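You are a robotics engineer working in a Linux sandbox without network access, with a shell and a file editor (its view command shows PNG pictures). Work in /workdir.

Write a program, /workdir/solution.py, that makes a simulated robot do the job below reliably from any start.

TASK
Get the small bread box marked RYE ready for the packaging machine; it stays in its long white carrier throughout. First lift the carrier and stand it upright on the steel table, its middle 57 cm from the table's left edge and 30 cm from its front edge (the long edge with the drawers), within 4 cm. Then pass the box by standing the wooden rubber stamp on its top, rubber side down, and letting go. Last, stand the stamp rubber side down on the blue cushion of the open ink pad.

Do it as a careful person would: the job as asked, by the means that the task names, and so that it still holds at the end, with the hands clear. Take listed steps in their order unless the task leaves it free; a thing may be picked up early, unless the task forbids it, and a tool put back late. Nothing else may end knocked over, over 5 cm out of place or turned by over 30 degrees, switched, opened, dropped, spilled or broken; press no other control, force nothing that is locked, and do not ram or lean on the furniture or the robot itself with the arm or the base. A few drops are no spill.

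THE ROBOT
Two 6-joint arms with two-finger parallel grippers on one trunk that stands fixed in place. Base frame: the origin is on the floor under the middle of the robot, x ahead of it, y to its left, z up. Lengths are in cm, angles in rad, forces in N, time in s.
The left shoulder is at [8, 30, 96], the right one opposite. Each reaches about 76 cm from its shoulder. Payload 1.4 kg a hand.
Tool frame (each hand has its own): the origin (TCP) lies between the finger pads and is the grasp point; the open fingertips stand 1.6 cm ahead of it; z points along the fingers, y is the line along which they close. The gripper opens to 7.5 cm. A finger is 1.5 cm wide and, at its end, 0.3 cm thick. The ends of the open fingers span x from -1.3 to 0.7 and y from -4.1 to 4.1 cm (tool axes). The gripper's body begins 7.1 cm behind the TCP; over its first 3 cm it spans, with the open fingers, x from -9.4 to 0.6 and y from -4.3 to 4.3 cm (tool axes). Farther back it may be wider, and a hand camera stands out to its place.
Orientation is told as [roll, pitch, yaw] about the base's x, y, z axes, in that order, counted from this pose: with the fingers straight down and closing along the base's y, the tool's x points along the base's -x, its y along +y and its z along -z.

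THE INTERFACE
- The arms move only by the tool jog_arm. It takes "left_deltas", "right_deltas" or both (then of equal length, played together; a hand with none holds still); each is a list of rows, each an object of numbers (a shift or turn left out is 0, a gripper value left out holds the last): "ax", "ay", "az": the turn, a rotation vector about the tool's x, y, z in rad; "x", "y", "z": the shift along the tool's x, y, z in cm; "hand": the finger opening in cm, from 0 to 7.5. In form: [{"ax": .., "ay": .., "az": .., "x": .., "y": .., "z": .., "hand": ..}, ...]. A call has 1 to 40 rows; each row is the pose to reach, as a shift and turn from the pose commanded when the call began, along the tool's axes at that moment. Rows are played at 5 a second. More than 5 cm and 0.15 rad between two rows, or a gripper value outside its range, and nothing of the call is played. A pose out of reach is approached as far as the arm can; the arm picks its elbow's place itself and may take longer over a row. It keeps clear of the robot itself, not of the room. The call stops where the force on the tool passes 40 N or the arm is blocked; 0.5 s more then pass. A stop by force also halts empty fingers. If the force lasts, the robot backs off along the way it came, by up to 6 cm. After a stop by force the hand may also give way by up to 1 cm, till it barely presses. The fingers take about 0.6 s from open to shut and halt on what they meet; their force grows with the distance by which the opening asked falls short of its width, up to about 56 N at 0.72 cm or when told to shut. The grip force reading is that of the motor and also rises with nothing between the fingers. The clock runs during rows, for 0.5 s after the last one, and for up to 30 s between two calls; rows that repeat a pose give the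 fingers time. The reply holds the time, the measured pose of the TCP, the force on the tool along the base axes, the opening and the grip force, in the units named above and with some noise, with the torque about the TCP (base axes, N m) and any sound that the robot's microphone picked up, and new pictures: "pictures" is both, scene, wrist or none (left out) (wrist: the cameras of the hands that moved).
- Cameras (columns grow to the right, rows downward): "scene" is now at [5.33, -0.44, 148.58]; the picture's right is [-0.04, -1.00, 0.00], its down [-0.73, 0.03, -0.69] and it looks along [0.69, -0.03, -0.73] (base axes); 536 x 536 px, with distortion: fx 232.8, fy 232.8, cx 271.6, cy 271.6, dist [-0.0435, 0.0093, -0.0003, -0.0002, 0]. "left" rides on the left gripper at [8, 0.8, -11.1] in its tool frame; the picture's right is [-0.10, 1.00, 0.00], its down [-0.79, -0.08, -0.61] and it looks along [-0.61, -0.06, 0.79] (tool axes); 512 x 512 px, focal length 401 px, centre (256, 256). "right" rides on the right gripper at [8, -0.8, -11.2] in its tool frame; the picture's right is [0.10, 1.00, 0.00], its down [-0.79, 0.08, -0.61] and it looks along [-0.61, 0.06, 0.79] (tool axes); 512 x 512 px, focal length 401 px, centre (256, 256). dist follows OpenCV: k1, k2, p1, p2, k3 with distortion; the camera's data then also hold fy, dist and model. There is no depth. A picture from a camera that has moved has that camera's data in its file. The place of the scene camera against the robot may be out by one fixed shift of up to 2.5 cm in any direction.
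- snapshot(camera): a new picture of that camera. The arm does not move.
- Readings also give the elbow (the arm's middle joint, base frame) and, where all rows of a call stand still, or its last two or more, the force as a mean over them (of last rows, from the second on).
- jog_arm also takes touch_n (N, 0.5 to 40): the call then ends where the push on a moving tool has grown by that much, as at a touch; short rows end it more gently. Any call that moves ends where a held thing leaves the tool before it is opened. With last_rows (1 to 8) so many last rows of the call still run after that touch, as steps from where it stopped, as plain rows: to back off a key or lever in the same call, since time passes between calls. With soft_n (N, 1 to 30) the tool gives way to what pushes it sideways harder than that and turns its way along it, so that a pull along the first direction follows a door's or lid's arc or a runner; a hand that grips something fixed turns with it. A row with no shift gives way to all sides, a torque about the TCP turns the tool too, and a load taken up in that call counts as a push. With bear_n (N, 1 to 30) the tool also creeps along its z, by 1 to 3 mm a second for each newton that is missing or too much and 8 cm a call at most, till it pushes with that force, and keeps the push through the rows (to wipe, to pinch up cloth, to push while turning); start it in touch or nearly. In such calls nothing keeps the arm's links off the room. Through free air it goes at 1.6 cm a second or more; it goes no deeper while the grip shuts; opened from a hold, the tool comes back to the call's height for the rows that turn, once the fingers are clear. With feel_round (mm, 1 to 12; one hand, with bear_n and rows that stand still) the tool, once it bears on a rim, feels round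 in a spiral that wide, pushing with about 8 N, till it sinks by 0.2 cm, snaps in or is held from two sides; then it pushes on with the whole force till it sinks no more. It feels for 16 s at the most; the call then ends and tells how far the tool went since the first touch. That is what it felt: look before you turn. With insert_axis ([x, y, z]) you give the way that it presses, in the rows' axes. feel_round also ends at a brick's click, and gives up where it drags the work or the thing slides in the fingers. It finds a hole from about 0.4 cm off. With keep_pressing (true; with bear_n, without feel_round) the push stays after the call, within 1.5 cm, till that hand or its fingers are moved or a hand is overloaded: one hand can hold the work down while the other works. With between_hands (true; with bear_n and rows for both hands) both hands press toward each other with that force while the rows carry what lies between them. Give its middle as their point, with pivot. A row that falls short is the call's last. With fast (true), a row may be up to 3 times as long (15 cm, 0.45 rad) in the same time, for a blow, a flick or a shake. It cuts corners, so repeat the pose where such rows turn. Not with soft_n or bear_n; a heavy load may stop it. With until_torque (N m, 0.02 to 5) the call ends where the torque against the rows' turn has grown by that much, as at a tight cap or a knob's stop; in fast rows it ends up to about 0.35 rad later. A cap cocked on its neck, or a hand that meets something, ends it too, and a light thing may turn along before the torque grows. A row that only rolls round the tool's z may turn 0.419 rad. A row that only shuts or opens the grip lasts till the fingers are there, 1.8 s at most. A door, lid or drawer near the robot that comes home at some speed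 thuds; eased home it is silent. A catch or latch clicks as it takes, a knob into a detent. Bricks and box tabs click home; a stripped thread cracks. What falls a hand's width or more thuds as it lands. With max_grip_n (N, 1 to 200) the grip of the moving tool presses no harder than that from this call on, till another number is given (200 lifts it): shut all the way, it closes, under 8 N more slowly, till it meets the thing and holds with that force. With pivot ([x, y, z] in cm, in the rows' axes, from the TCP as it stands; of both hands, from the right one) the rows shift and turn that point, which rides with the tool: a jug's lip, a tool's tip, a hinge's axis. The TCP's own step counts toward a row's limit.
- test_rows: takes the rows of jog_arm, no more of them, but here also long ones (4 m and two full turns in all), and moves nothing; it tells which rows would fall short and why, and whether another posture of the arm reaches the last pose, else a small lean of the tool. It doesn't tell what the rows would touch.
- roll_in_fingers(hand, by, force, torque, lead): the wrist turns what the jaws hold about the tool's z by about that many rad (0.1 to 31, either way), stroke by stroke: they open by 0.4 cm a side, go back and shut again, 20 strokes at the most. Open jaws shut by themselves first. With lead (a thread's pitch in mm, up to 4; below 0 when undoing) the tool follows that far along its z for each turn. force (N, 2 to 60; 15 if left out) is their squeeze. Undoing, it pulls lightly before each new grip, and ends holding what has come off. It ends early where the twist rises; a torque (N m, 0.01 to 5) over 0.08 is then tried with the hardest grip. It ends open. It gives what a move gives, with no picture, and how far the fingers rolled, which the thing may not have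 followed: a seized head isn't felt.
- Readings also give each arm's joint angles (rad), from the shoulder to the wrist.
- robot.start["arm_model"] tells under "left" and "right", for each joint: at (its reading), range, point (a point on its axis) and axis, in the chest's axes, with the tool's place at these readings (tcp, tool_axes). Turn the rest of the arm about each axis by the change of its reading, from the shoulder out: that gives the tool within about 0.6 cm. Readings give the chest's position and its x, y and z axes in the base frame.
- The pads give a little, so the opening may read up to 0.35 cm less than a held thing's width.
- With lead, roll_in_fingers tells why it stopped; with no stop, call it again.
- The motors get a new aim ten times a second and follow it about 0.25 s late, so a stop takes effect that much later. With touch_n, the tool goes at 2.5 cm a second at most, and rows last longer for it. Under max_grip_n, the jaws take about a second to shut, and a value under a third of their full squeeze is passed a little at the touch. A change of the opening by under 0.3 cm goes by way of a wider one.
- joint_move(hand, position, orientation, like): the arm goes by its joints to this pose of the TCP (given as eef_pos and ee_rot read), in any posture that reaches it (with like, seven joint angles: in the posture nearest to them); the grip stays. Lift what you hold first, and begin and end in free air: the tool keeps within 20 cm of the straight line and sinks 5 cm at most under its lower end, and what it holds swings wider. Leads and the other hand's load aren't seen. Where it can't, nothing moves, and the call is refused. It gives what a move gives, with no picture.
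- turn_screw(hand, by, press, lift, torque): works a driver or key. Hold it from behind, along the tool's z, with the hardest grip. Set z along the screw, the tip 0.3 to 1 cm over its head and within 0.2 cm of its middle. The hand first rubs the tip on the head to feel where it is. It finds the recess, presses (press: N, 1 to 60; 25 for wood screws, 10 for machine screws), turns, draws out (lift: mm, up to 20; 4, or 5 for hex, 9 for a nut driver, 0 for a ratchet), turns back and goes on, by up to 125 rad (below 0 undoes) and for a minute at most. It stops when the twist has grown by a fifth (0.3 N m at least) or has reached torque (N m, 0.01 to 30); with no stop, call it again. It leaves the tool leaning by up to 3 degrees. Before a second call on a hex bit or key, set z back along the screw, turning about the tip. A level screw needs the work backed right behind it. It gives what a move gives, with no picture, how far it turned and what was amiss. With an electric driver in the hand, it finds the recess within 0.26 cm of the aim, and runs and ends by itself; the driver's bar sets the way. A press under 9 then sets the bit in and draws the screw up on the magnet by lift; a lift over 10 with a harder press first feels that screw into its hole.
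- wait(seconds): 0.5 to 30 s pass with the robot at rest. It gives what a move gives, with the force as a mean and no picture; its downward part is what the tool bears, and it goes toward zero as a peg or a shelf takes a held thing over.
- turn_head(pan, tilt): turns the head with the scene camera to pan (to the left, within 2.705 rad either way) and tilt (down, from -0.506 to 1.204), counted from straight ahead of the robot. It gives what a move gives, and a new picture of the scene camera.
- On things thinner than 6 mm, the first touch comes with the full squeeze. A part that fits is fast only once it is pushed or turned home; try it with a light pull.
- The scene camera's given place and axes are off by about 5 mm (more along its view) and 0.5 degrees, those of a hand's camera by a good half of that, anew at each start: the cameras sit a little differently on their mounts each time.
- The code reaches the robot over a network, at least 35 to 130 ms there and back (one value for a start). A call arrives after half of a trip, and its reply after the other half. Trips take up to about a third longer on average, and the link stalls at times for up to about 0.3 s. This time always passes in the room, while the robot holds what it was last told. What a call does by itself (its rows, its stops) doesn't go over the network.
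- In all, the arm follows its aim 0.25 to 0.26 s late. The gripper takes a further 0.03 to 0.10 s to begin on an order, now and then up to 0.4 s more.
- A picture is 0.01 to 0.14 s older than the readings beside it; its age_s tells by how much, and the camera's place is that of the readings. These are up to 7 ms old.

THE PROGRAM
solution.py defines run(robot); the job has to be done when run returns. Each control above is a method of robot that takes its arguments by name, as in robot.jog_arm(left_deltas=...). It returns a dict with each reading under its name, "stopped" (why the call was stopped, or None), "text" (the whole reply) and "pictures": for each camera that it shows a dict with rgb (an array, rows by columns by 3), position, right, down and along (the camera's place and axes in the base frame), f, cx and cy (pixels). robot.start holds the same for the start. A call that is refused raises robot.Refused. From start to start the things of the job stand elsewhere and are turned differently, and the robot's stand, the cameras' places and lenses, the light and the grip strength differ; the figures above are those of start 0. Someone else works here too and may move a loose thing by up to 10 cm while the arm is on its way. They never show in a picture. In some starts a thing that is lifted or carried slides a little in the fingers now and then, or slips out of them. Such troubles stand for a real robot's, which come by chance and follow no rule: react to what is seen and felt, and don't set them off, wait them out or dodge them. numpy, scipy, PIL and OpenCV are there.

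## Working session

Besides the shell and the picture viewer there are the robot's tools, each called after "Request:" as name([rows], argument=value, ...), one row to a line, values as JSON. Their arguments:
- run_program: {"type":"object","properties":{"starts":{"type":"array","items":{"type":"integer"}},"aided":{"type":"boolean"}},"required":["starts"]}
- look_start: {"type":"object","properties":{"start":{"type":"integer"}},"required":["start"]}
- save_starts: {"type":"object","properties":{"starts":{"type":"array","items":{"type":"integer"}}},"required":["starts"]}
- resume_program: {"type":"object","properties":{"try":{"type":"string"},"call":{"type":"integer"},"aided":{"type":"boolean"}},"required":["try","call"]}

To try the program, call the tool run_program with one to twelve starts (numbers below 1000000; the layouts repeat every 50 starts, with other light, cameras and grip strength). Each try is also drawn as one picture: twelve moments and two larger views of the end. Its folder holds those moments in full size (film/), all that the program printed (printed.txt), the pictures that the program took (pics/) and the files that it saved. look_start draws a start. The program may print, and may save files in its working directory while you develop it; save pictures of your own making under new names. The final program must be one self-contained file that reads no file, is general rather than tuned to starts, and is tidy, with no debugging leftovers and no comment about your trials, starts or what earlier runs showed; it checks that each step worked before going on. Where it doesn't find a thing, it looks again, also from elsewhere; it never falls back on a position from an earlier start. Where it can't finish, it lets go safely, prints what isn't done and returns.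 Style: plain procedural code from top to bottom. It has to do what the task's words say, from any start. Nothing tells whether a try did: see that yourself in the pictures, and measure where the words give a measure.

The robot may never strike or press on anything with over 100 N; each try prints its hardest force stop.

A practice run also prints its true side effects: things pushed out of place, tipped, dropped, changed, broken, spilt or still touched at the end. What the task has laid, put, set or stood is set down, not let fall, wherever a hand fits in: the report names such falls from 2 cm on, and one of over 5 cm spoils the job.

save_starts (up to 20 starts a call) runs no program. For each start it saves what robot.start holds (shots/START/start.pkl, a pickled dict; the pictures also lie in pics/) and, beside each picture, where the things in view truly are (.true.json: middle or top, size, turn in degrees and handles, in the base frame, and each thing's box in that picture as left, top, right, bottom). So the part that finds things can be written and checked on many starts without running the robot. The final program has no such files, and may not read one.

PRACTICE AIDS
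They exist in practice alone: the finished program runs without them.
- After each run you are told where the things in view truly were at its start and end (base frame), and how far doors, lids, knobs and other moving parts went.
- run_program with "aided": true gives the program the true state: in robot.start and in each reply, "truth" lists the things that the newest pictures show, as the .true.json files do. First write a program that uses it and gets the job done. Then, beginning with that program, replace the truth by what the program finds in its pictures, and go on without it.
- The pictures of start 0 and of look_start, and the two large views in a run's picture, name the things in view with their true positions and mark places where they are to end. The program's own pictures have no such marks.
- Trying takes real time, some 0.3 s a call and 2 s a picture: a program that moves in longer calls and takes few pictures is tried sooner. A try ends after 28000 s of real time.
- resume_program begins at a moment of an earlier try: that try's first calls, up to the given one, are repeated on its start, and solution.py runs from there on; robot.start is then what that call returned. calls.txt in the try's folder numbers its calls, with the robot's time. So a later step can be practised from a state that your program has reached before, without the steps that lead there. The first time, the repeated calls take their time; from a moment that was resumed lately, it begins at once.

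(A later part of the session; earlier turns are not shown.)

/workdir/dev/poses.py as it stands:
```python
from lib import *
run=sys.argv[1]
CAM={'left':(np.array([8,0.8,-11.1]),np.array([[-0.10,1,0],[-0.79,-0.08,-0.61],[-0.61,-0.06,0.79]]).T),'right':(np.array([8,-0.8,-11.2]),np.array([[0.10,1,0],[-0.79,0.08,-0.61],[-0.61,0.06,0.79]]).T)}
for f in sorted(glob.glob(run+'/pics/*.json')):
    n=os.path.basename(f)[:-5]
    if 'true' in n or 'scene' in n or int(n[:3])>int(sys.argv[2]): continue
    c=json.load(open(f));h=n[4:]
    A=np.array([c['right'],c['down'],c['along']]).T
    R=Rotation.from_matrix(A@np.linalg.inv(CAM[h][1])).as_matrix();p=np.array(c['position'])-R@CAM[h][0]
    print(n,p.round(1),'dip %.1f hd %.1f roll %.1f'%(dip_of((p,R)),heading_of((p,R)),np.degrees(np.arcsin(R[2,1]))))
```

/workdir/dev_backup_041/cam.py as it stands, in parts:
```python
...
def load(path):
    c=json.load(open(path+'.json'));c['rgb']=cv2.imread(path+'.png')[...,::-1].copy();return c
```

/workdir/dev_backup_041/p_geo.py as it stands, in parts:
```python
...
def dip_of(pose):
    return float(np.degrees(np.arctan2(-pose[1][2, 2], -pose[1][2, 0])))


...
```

View /workdir/dev/lid49.png

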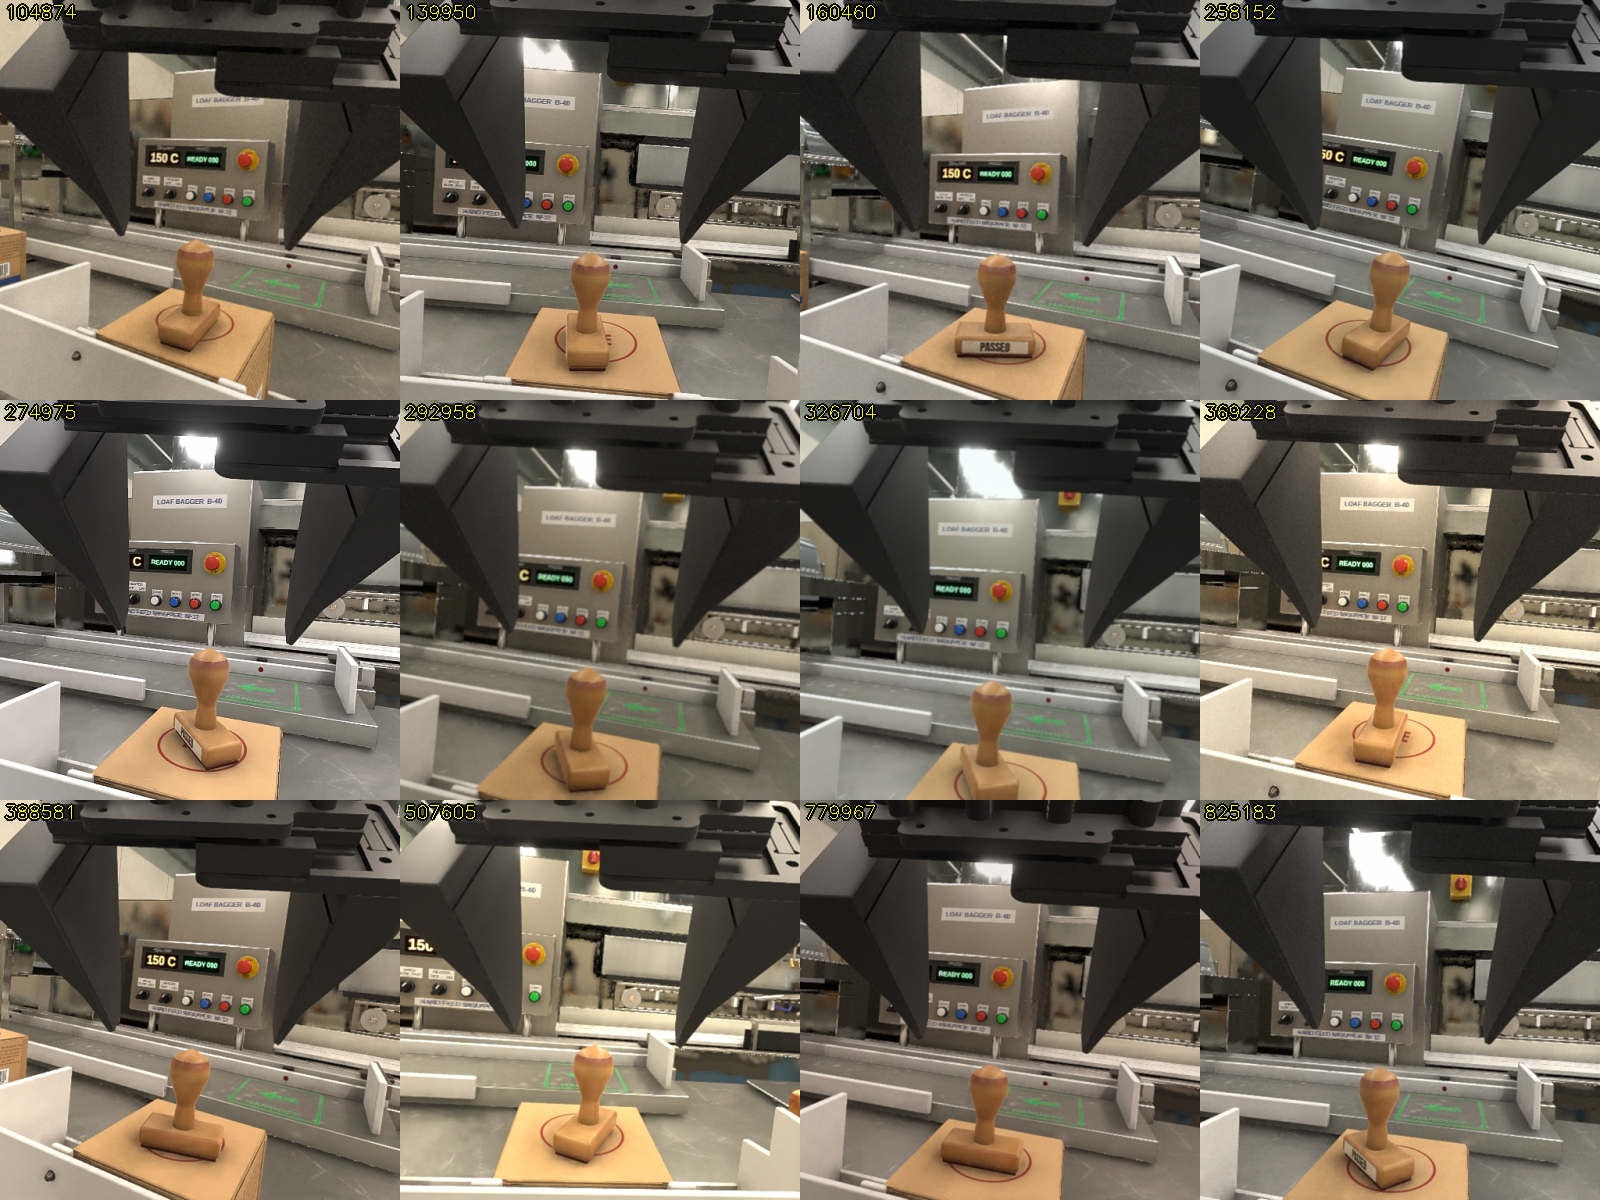

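View /workdir/dev/ab1.png

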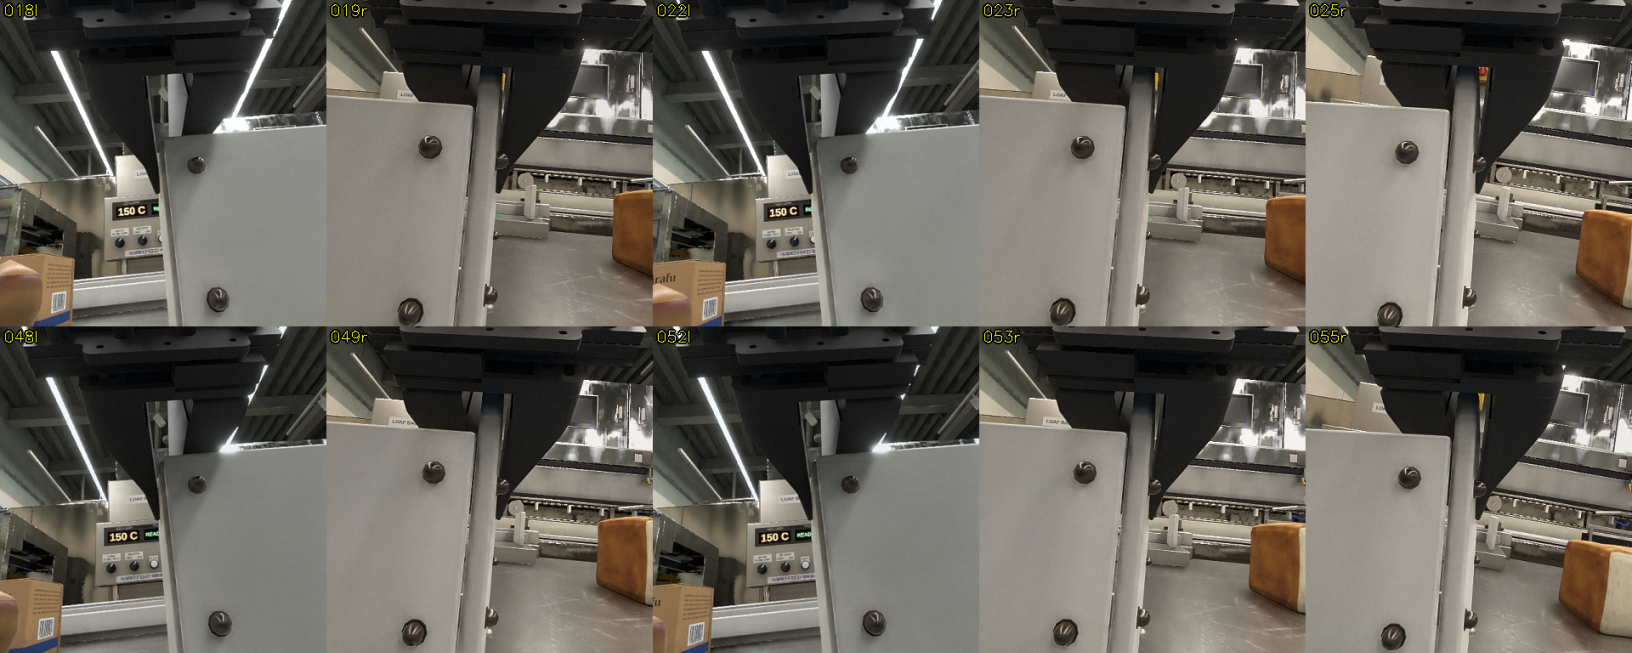

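View /workdir/dev/ab2.png

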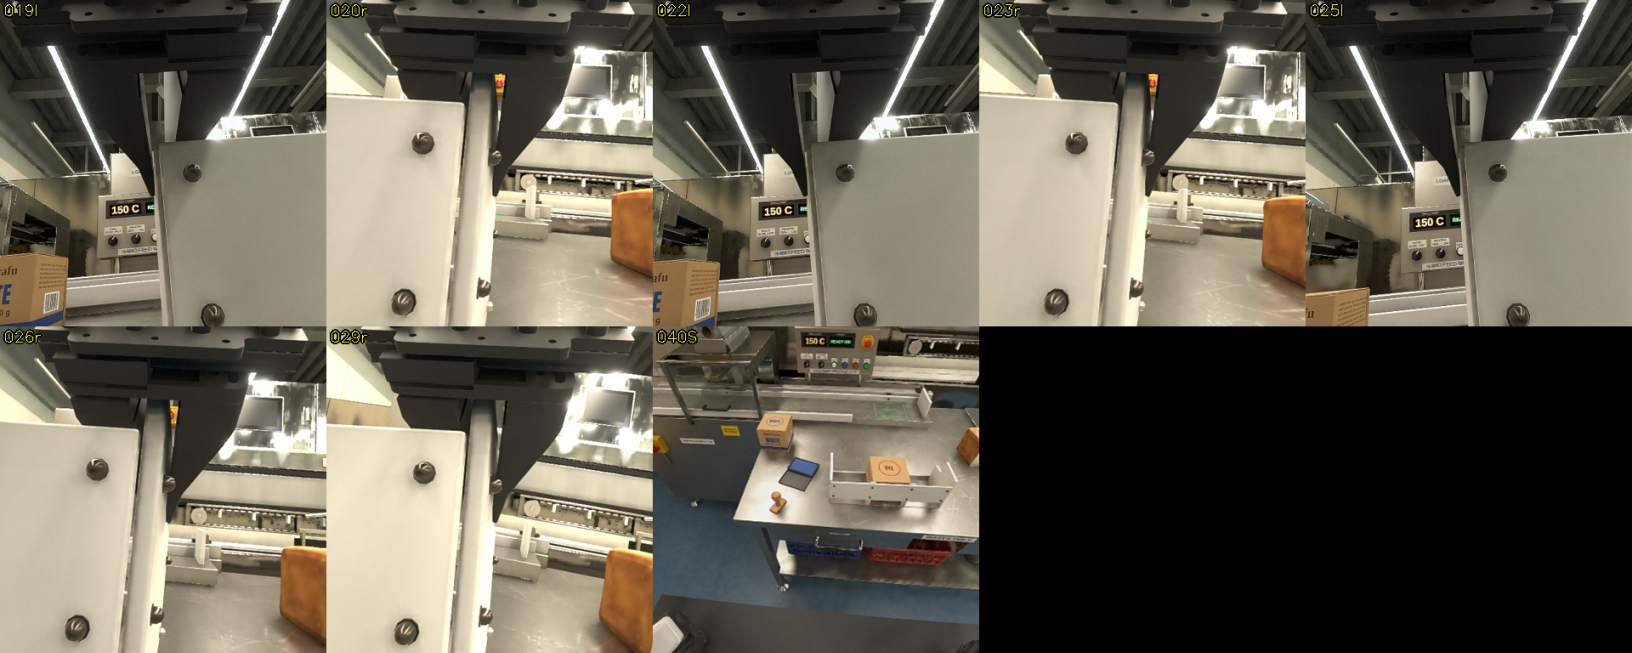

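View /workdir/dev/ab3.png

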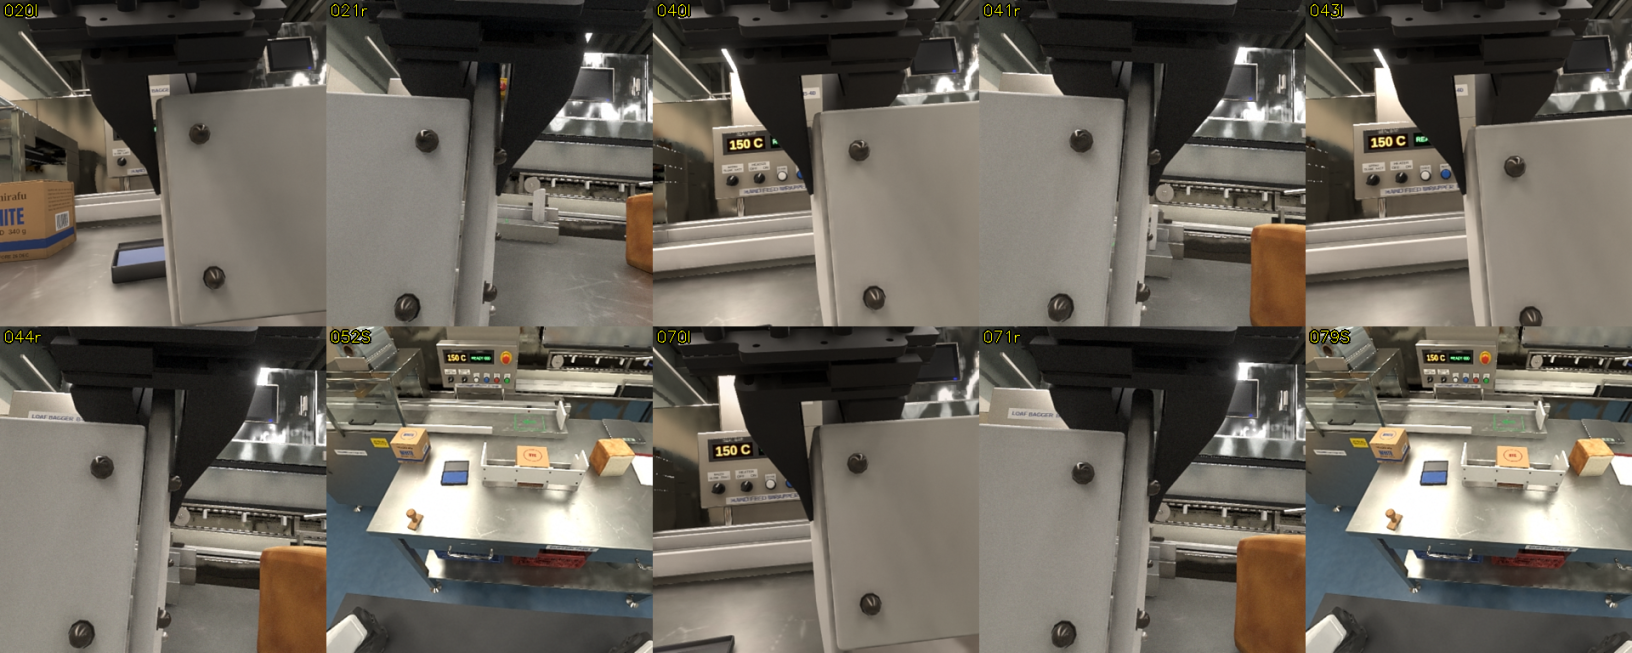

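```bash
cd /workdir/dev; cat > m49b.py <<'EOF'
import cv2,numpy as np,glob,os,json
rows=[]
for s in (104874,258152,274975,292958,326704,369228,388581,779967,825183):
    d=f'/workdir/runs/049_start{s}/pics'
    names=sorted(os.path.basename(f)[:-4] for f in glob.glob(d+'/*.png'))
    # carrying pictures: after the first pair of hand looks, up to the next scene picture
    i=[k for k,n in enumerate(names) if n.endswith('right') and int(n[:3])>0][0]
    carry=[]
    for n in names[i+1:]:
        if n.endswith('scene'): break
        carry.append(n)
    L=[n for n in carry if 'left' in n];R=[n for n in carry if 'right' in n]
    print(s,len(L),len(R),carry)
    row=[]
    for n in (L[0],L[-1],R[0],R[-1]):
        im=cv2.imread(f'{d}/{n}.png')[::-1,::-1].copy()
        im=cv2.resize(im,(200,200),interpolation=cv2.INTER_AREA)
        t=f'{s} {n[:5]}'
        cv2.putText(im,t,(4,14),0,.45,(0,0,0),3);cv2.putText(im,t,(4,14),0,.45,(0,255,255),1)
        row.append(im)
    rows.append(np.hstack(row))
rows.append(rows[0]*0)
cv2.imwrite('/workdir/dev/carry49.png',np.vstack([np.hstack(rows[i:i+2]) for i in range(0,10,2)]))
EOF
python3 m49b.py; python3 poses.py ../runs/049_start258152 40
```

```text
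104874 7 7 ['017_left', '018_right', '020_left', '021_right', '024_left', '025_right', '027_left', '028_right', '030_left', '031_right', '034_left', '035_right', '037_left', '038_right']
258152 7 7 ['017_left', '018_right', '021_left', '022_right', '024_left', '025_right', '027_left', '028_right', '031_left', '032_right', '034_left', '035_right', '037_left', '038_right']
274975 8 8 ['017_left', '018_right', '021_left', '022_right', '024_left', '025_right', '027_left', '028_right', '031_left', '032_right', '034_left', '035_right', '037_left', '038_right', '041_left', '042_right']
292958 7 7 ['018_left', '019_right', '022_left', '023_right', '025_left', '026_right', '028_left', '029_right', '032_left', '033_right', '035_left', '036_right', '038_left', '039_right']
326704 7 7 ['018_left', '019_right', '022_left', '023_right', '025_left', '026_right', '029_left', '030_right', '032_left', '033_right', '035_left', '036_right', '039_left', '040_right']
369228 7 7 ['018_left', '019_right', '022_left', '023_right', '025_left', '026_right', '028_left', '029_right', '032_left', '033_right', '035_left', '036_right', '038_left', '039_right']
388581 7 7 ['017_left', '018_right', '021_left', '022_right', '024_left', '025_right', '027_left', '028_right', '030_left', '031_right', '034_left', '035_right', '037_left', '038_right']
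779967 7 7 ['019_left', '020_right', '022_left', '023_right', '025_left', '026_right', '029_left', '030_right', '032_left', '033_right', '035_left', '036_right', '039_left', '040_right']
825183 7 7 ['017_left', '018_right', '021_left', '022_right', '024_left', '025_right', '027_left', '028_right', '031_left', '032_right', '034_left', '035_right', '037_left', '038_right']
000_left [39.7 30.  88.7] dip 89.7 hd -0.3 roll 0.3
000_right [ 30.7 -29.8  88.4] dip 89.7 hd 0.2 roll 0.5
011_left [ 37.9  -1.2 101. ] dip 42.8 hd 0.2 roll -0.3
012_right [ 37.7 -27.1 100.7] dip 43.6 hd 0.1 roll -0.1
017_left [48.8  4.  96.9] dip 20.1 hd -0.5 roll 2.5
018_right [ 49.2 -33.8  96.7] dip 28.2 hd -2.1 roll 5.1
021_left [48.9  3.9 98.1] dip 20.6 hd -0.9 roll 2.2
022_right [ 49.2 -33.6  98. ] dip 28.7 hd -1.7 roll 5.3
024_left [ 48.9   3.9 102.3] dip 20.9 hd -1.0 roll 2.4
025_right [ 49.2 -33.7 102.1] dip 29.0 hd -1.8 roll 5.4
027_left [ 53.4   4.3 103. ] dip 20.1 hd -0.8 roll 2.4
028_right [ 53.7 -33.4 102.8] dip 28.2 hd -1.4 roll 5.5
031_left [ 58.5   4.2 102.4] dip 19.8 hd -0.9 roll 2.6
032_right [ 58.8 -33.4 102.1] dip 27.8 hd -1.3 roll 5.8
034_left [ 63.4   4.5 101.7] dip 19.4 hd -0.7 roll 2.5
035_right [ 63.8 -33.2 101.6] dip 27.5 hd -1.2 roll 5.7
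037_left [ 68.5   4.7 101. ] dip 19.6 hd -0.8 roll 2.6
038_right [ 68.8 -33.1 100.9] dip 27.5 hd -1.2 roll 5.8
```

View /workdir/dev/carry49.png

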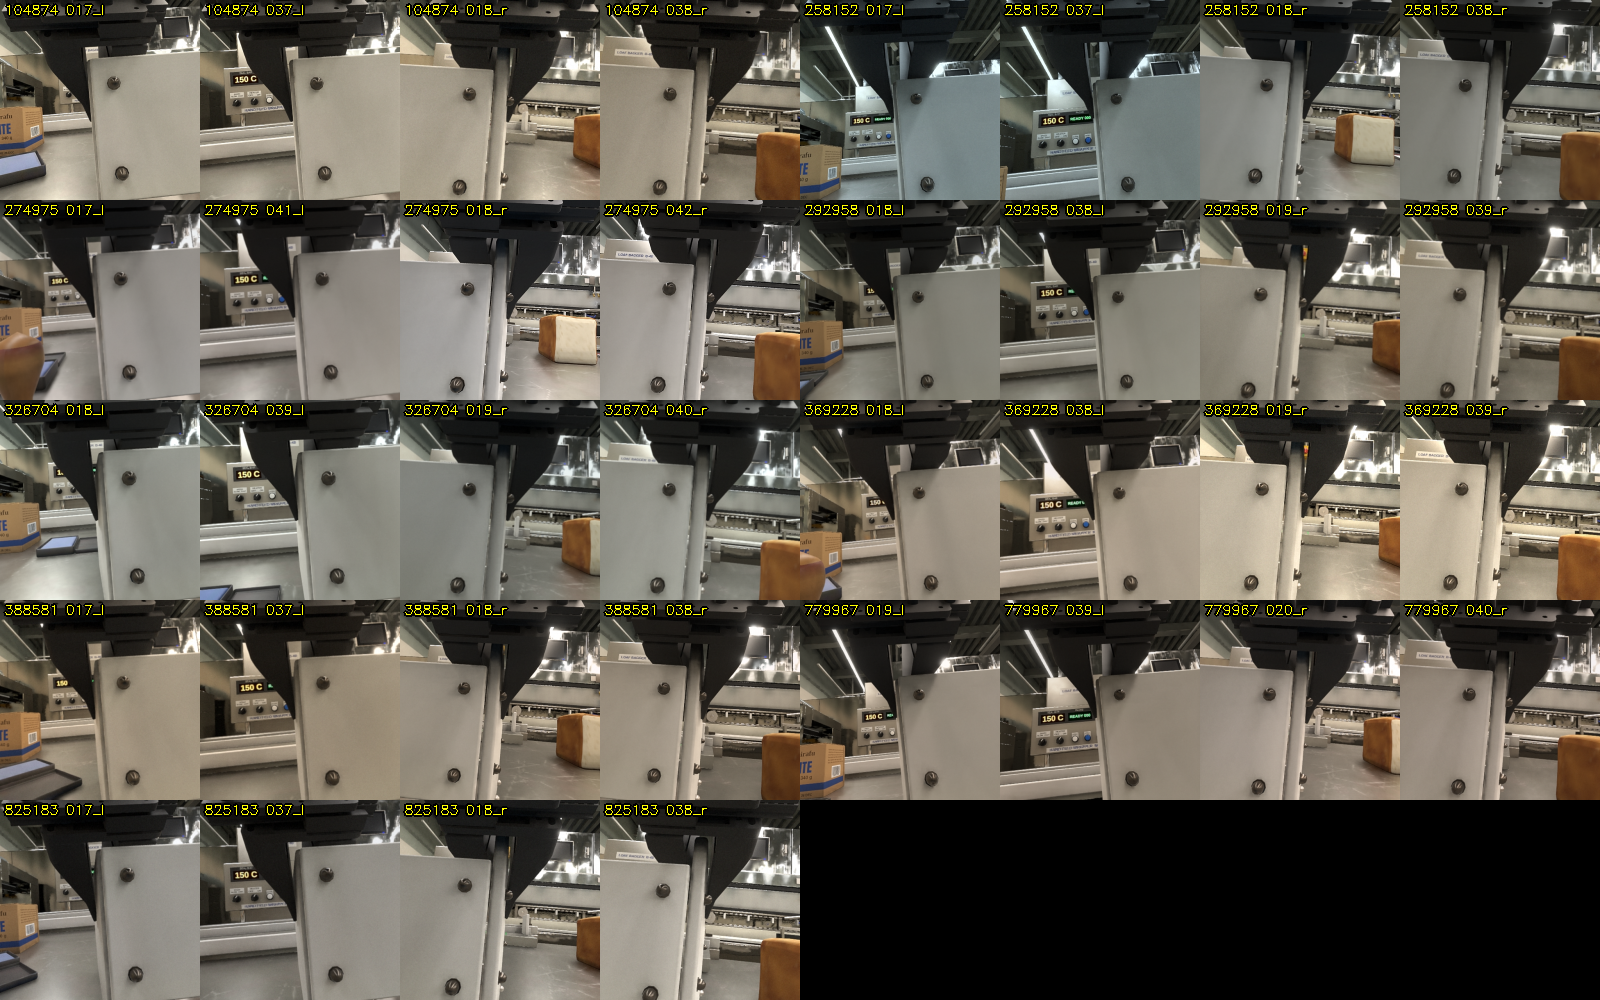

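```bash
cd /workdir/dev; cat > slipstat.py <<'EOF'
from lib import *
import re
CAM={'left':(np.array([8,0.8,-11.1]),np.array([[-0.10,1,0],[-0.79,-0.08,-0.61],[-0.61,-0.06,0.79]]).T),'right':(np.array([8,-0.8,-11.2]),np.array([[0.10,1,0],[-0.79,0.08,-0.61],[-0.61,0.06,0.79]]).T)}
def pose(f,h):
    c=json.load(open(f));A=np.array([c['right'],c['down'],c['along']]).T
    R=Rotation.from_matrix(A@np.linalg.inv(CAM[h][1])).as_matrix();return np.array(c['position'])-R@CAM[h][0],R
out=[]
for d in sorted(glob.glob('/workdir/runs/04[1-9]_start*')):
    names=sorted(os.path.basename(f)[:-5] for f in glob.glob(d+'/pics/*.json') if 'true' not in f)
    groups=[];g=[]
    for n in names:
        if n.endswith('scene'):
            if g: groups.append(g)
            g=[]
        else: g.append(n)
    res=[]
    for g in groups:
        if len(g)>=4 and [x[4] for x in g[:4]]==list('lrlr'):
            c=g[2:];L=[x for x in c if 'left' in x];R=[x for x in c if 'right' in x]
            res.append((round(dip_of(pose(f'{d}/pics/{L[0]}.json','left'))),len(L),len(R)))
    out.append((res[0][0] if res else -1,os.path.basename(d),res))
for o in sorted(out): print(o[1],o[2],'<<<' if len(o[2])>1 else '')
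EOF
python3 slipstat.py
```

```text
044_start45 [] 
041_start40 [(14, 7, 7)] 
048_start736 [(14, 7, 7)] 
048_start740 [(14, 4, 3), (14, 6, 6)] <<<
048_start742 [(14, 4, 3), (14, 1, 1), (14, 1, 1), (14, 1, 1)] <<<
049_start139950 [(14, 2, 3), (14, 2, 3), (15, 7, 7)] <<<
041_start42 [(15, 1, 1), (14, 1, 1)] <<<
042_start42 [(15, 1, 1), (14, 1, 1), (14, 1, 1)] <<<
045_start700 [(15, 7, 7)] 
045_start701 [(15, 7, 7)] 
045_start705 [(15, 7, 7)] 
046_start713 [(15, 7, 7)] 
049_start507605 [(16, 3, 4), (15, 6, 6)] <<<
046_start716 [(18, 9, 9)] 
046_start719 [(18, 2, 2), (17, 2, 2), (18, 8, 8)] <<<
047_start730 [(18, 8, 8)] 
049_start779967 [(18, 7, 7)] 
046_start714 [(19, 1, 2), (19, 7, 7)] <<<
046_start717 [(19, 7, 7)] 
041_start46 [(20, 7, 7)] 
045_start702 [(20, 7, 7)] 
047_start726 [(20, 7, 7)] 
047_start732 [(20, 7, 7)] 
049_start258152 [(20, 7, 7)] 
048_start746 [(21, 7, 7)] 
047_start728 [(22, 8, 8)] 
049_start369228 [(22, 7, 7)] 
041_start45 [(23, 3, 2), (24, 3, 2), (23, 3, 2), (22, 8, 8)] <<<
042_start45 [(23, 8, 8)] 
041_start49 [(24, 7, 7)] 
043_start45 [(24, 8, 8)] 
046_start718 [(24, 6, 6)] 
048_start745 [(24, 8, 8)] 
041_start47 [(26, 8, 8)] 
047_start734 [(27, 7, 7)] 
045_start707 [(28, 8, 8)] 
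046_start715 [(30, 7, 7)] 
047_start727 [(30, 7, 7)] 
047_start729 [(30, 8, 8)] 
047_start733 [(30, 7, 7)] 
048_start738 [(30, 7, 7)] 
048_start739 [(30, 9, 9)] 
049_start825183 [(30, 7, 7)] 
041_start48 [(31, 8, 8)] 
045_start708 [(31, 7, 7)] 
041_start41 [(32, 8, 8)] 
042_start41 [(32, 8, 8)] 
045_start704 [(32, 7, 7)] 
046_start720 [(32, 7, 7)] 
046_start721 [(32, 8, 8)] 
047_start724 [(32, 7, 7)] 
048_start729 [(32, 8, 8)] 
049_start160460 [(32, 8, 8), (34, 3, 3)] <<<
049_start292958 [(32, 7, 7)] 
049_start326704 [(32, 7, 7)] 
045_start709 [(33, 8, 8)] 
048_start737 [(33, 7, 7)] 
048_start741 [(33, 8, 8)] 
049_start104874 [(33, 7, 7)] 
045_start710 [(34, 8, 8)] 
045_start711 [(34, 2, 2), (35, 2, 2), (35, 9, 9)] <<<
046_start723 [(34, 7, 7)] 
041_start43 [(35, 7, 7)] 
045_start703 [(35, 8, 8)] 
045_start706 [(35, 3, 4), (35, 6, 6)] <<<
046_start722 [(35, 7, 7)] 
047_start725 [(35, 8, 8)] 
047_start735 [(35, 3, 2), (35, 3, 2), (34, 2, 2), (36, 8, 8)] <<<
048_start743 [(35, 7, 7)] 
049_start274975 [(35, 8, 8)] 
041_start44 [(36, 7, 7)] 
046_start712 [(36, 7, 7)] 
047_start731 [(36, 7, 7)] 
048_start744 [(36, 7, 7)] 
049_start388581 [(37, 7, 7)] 
```

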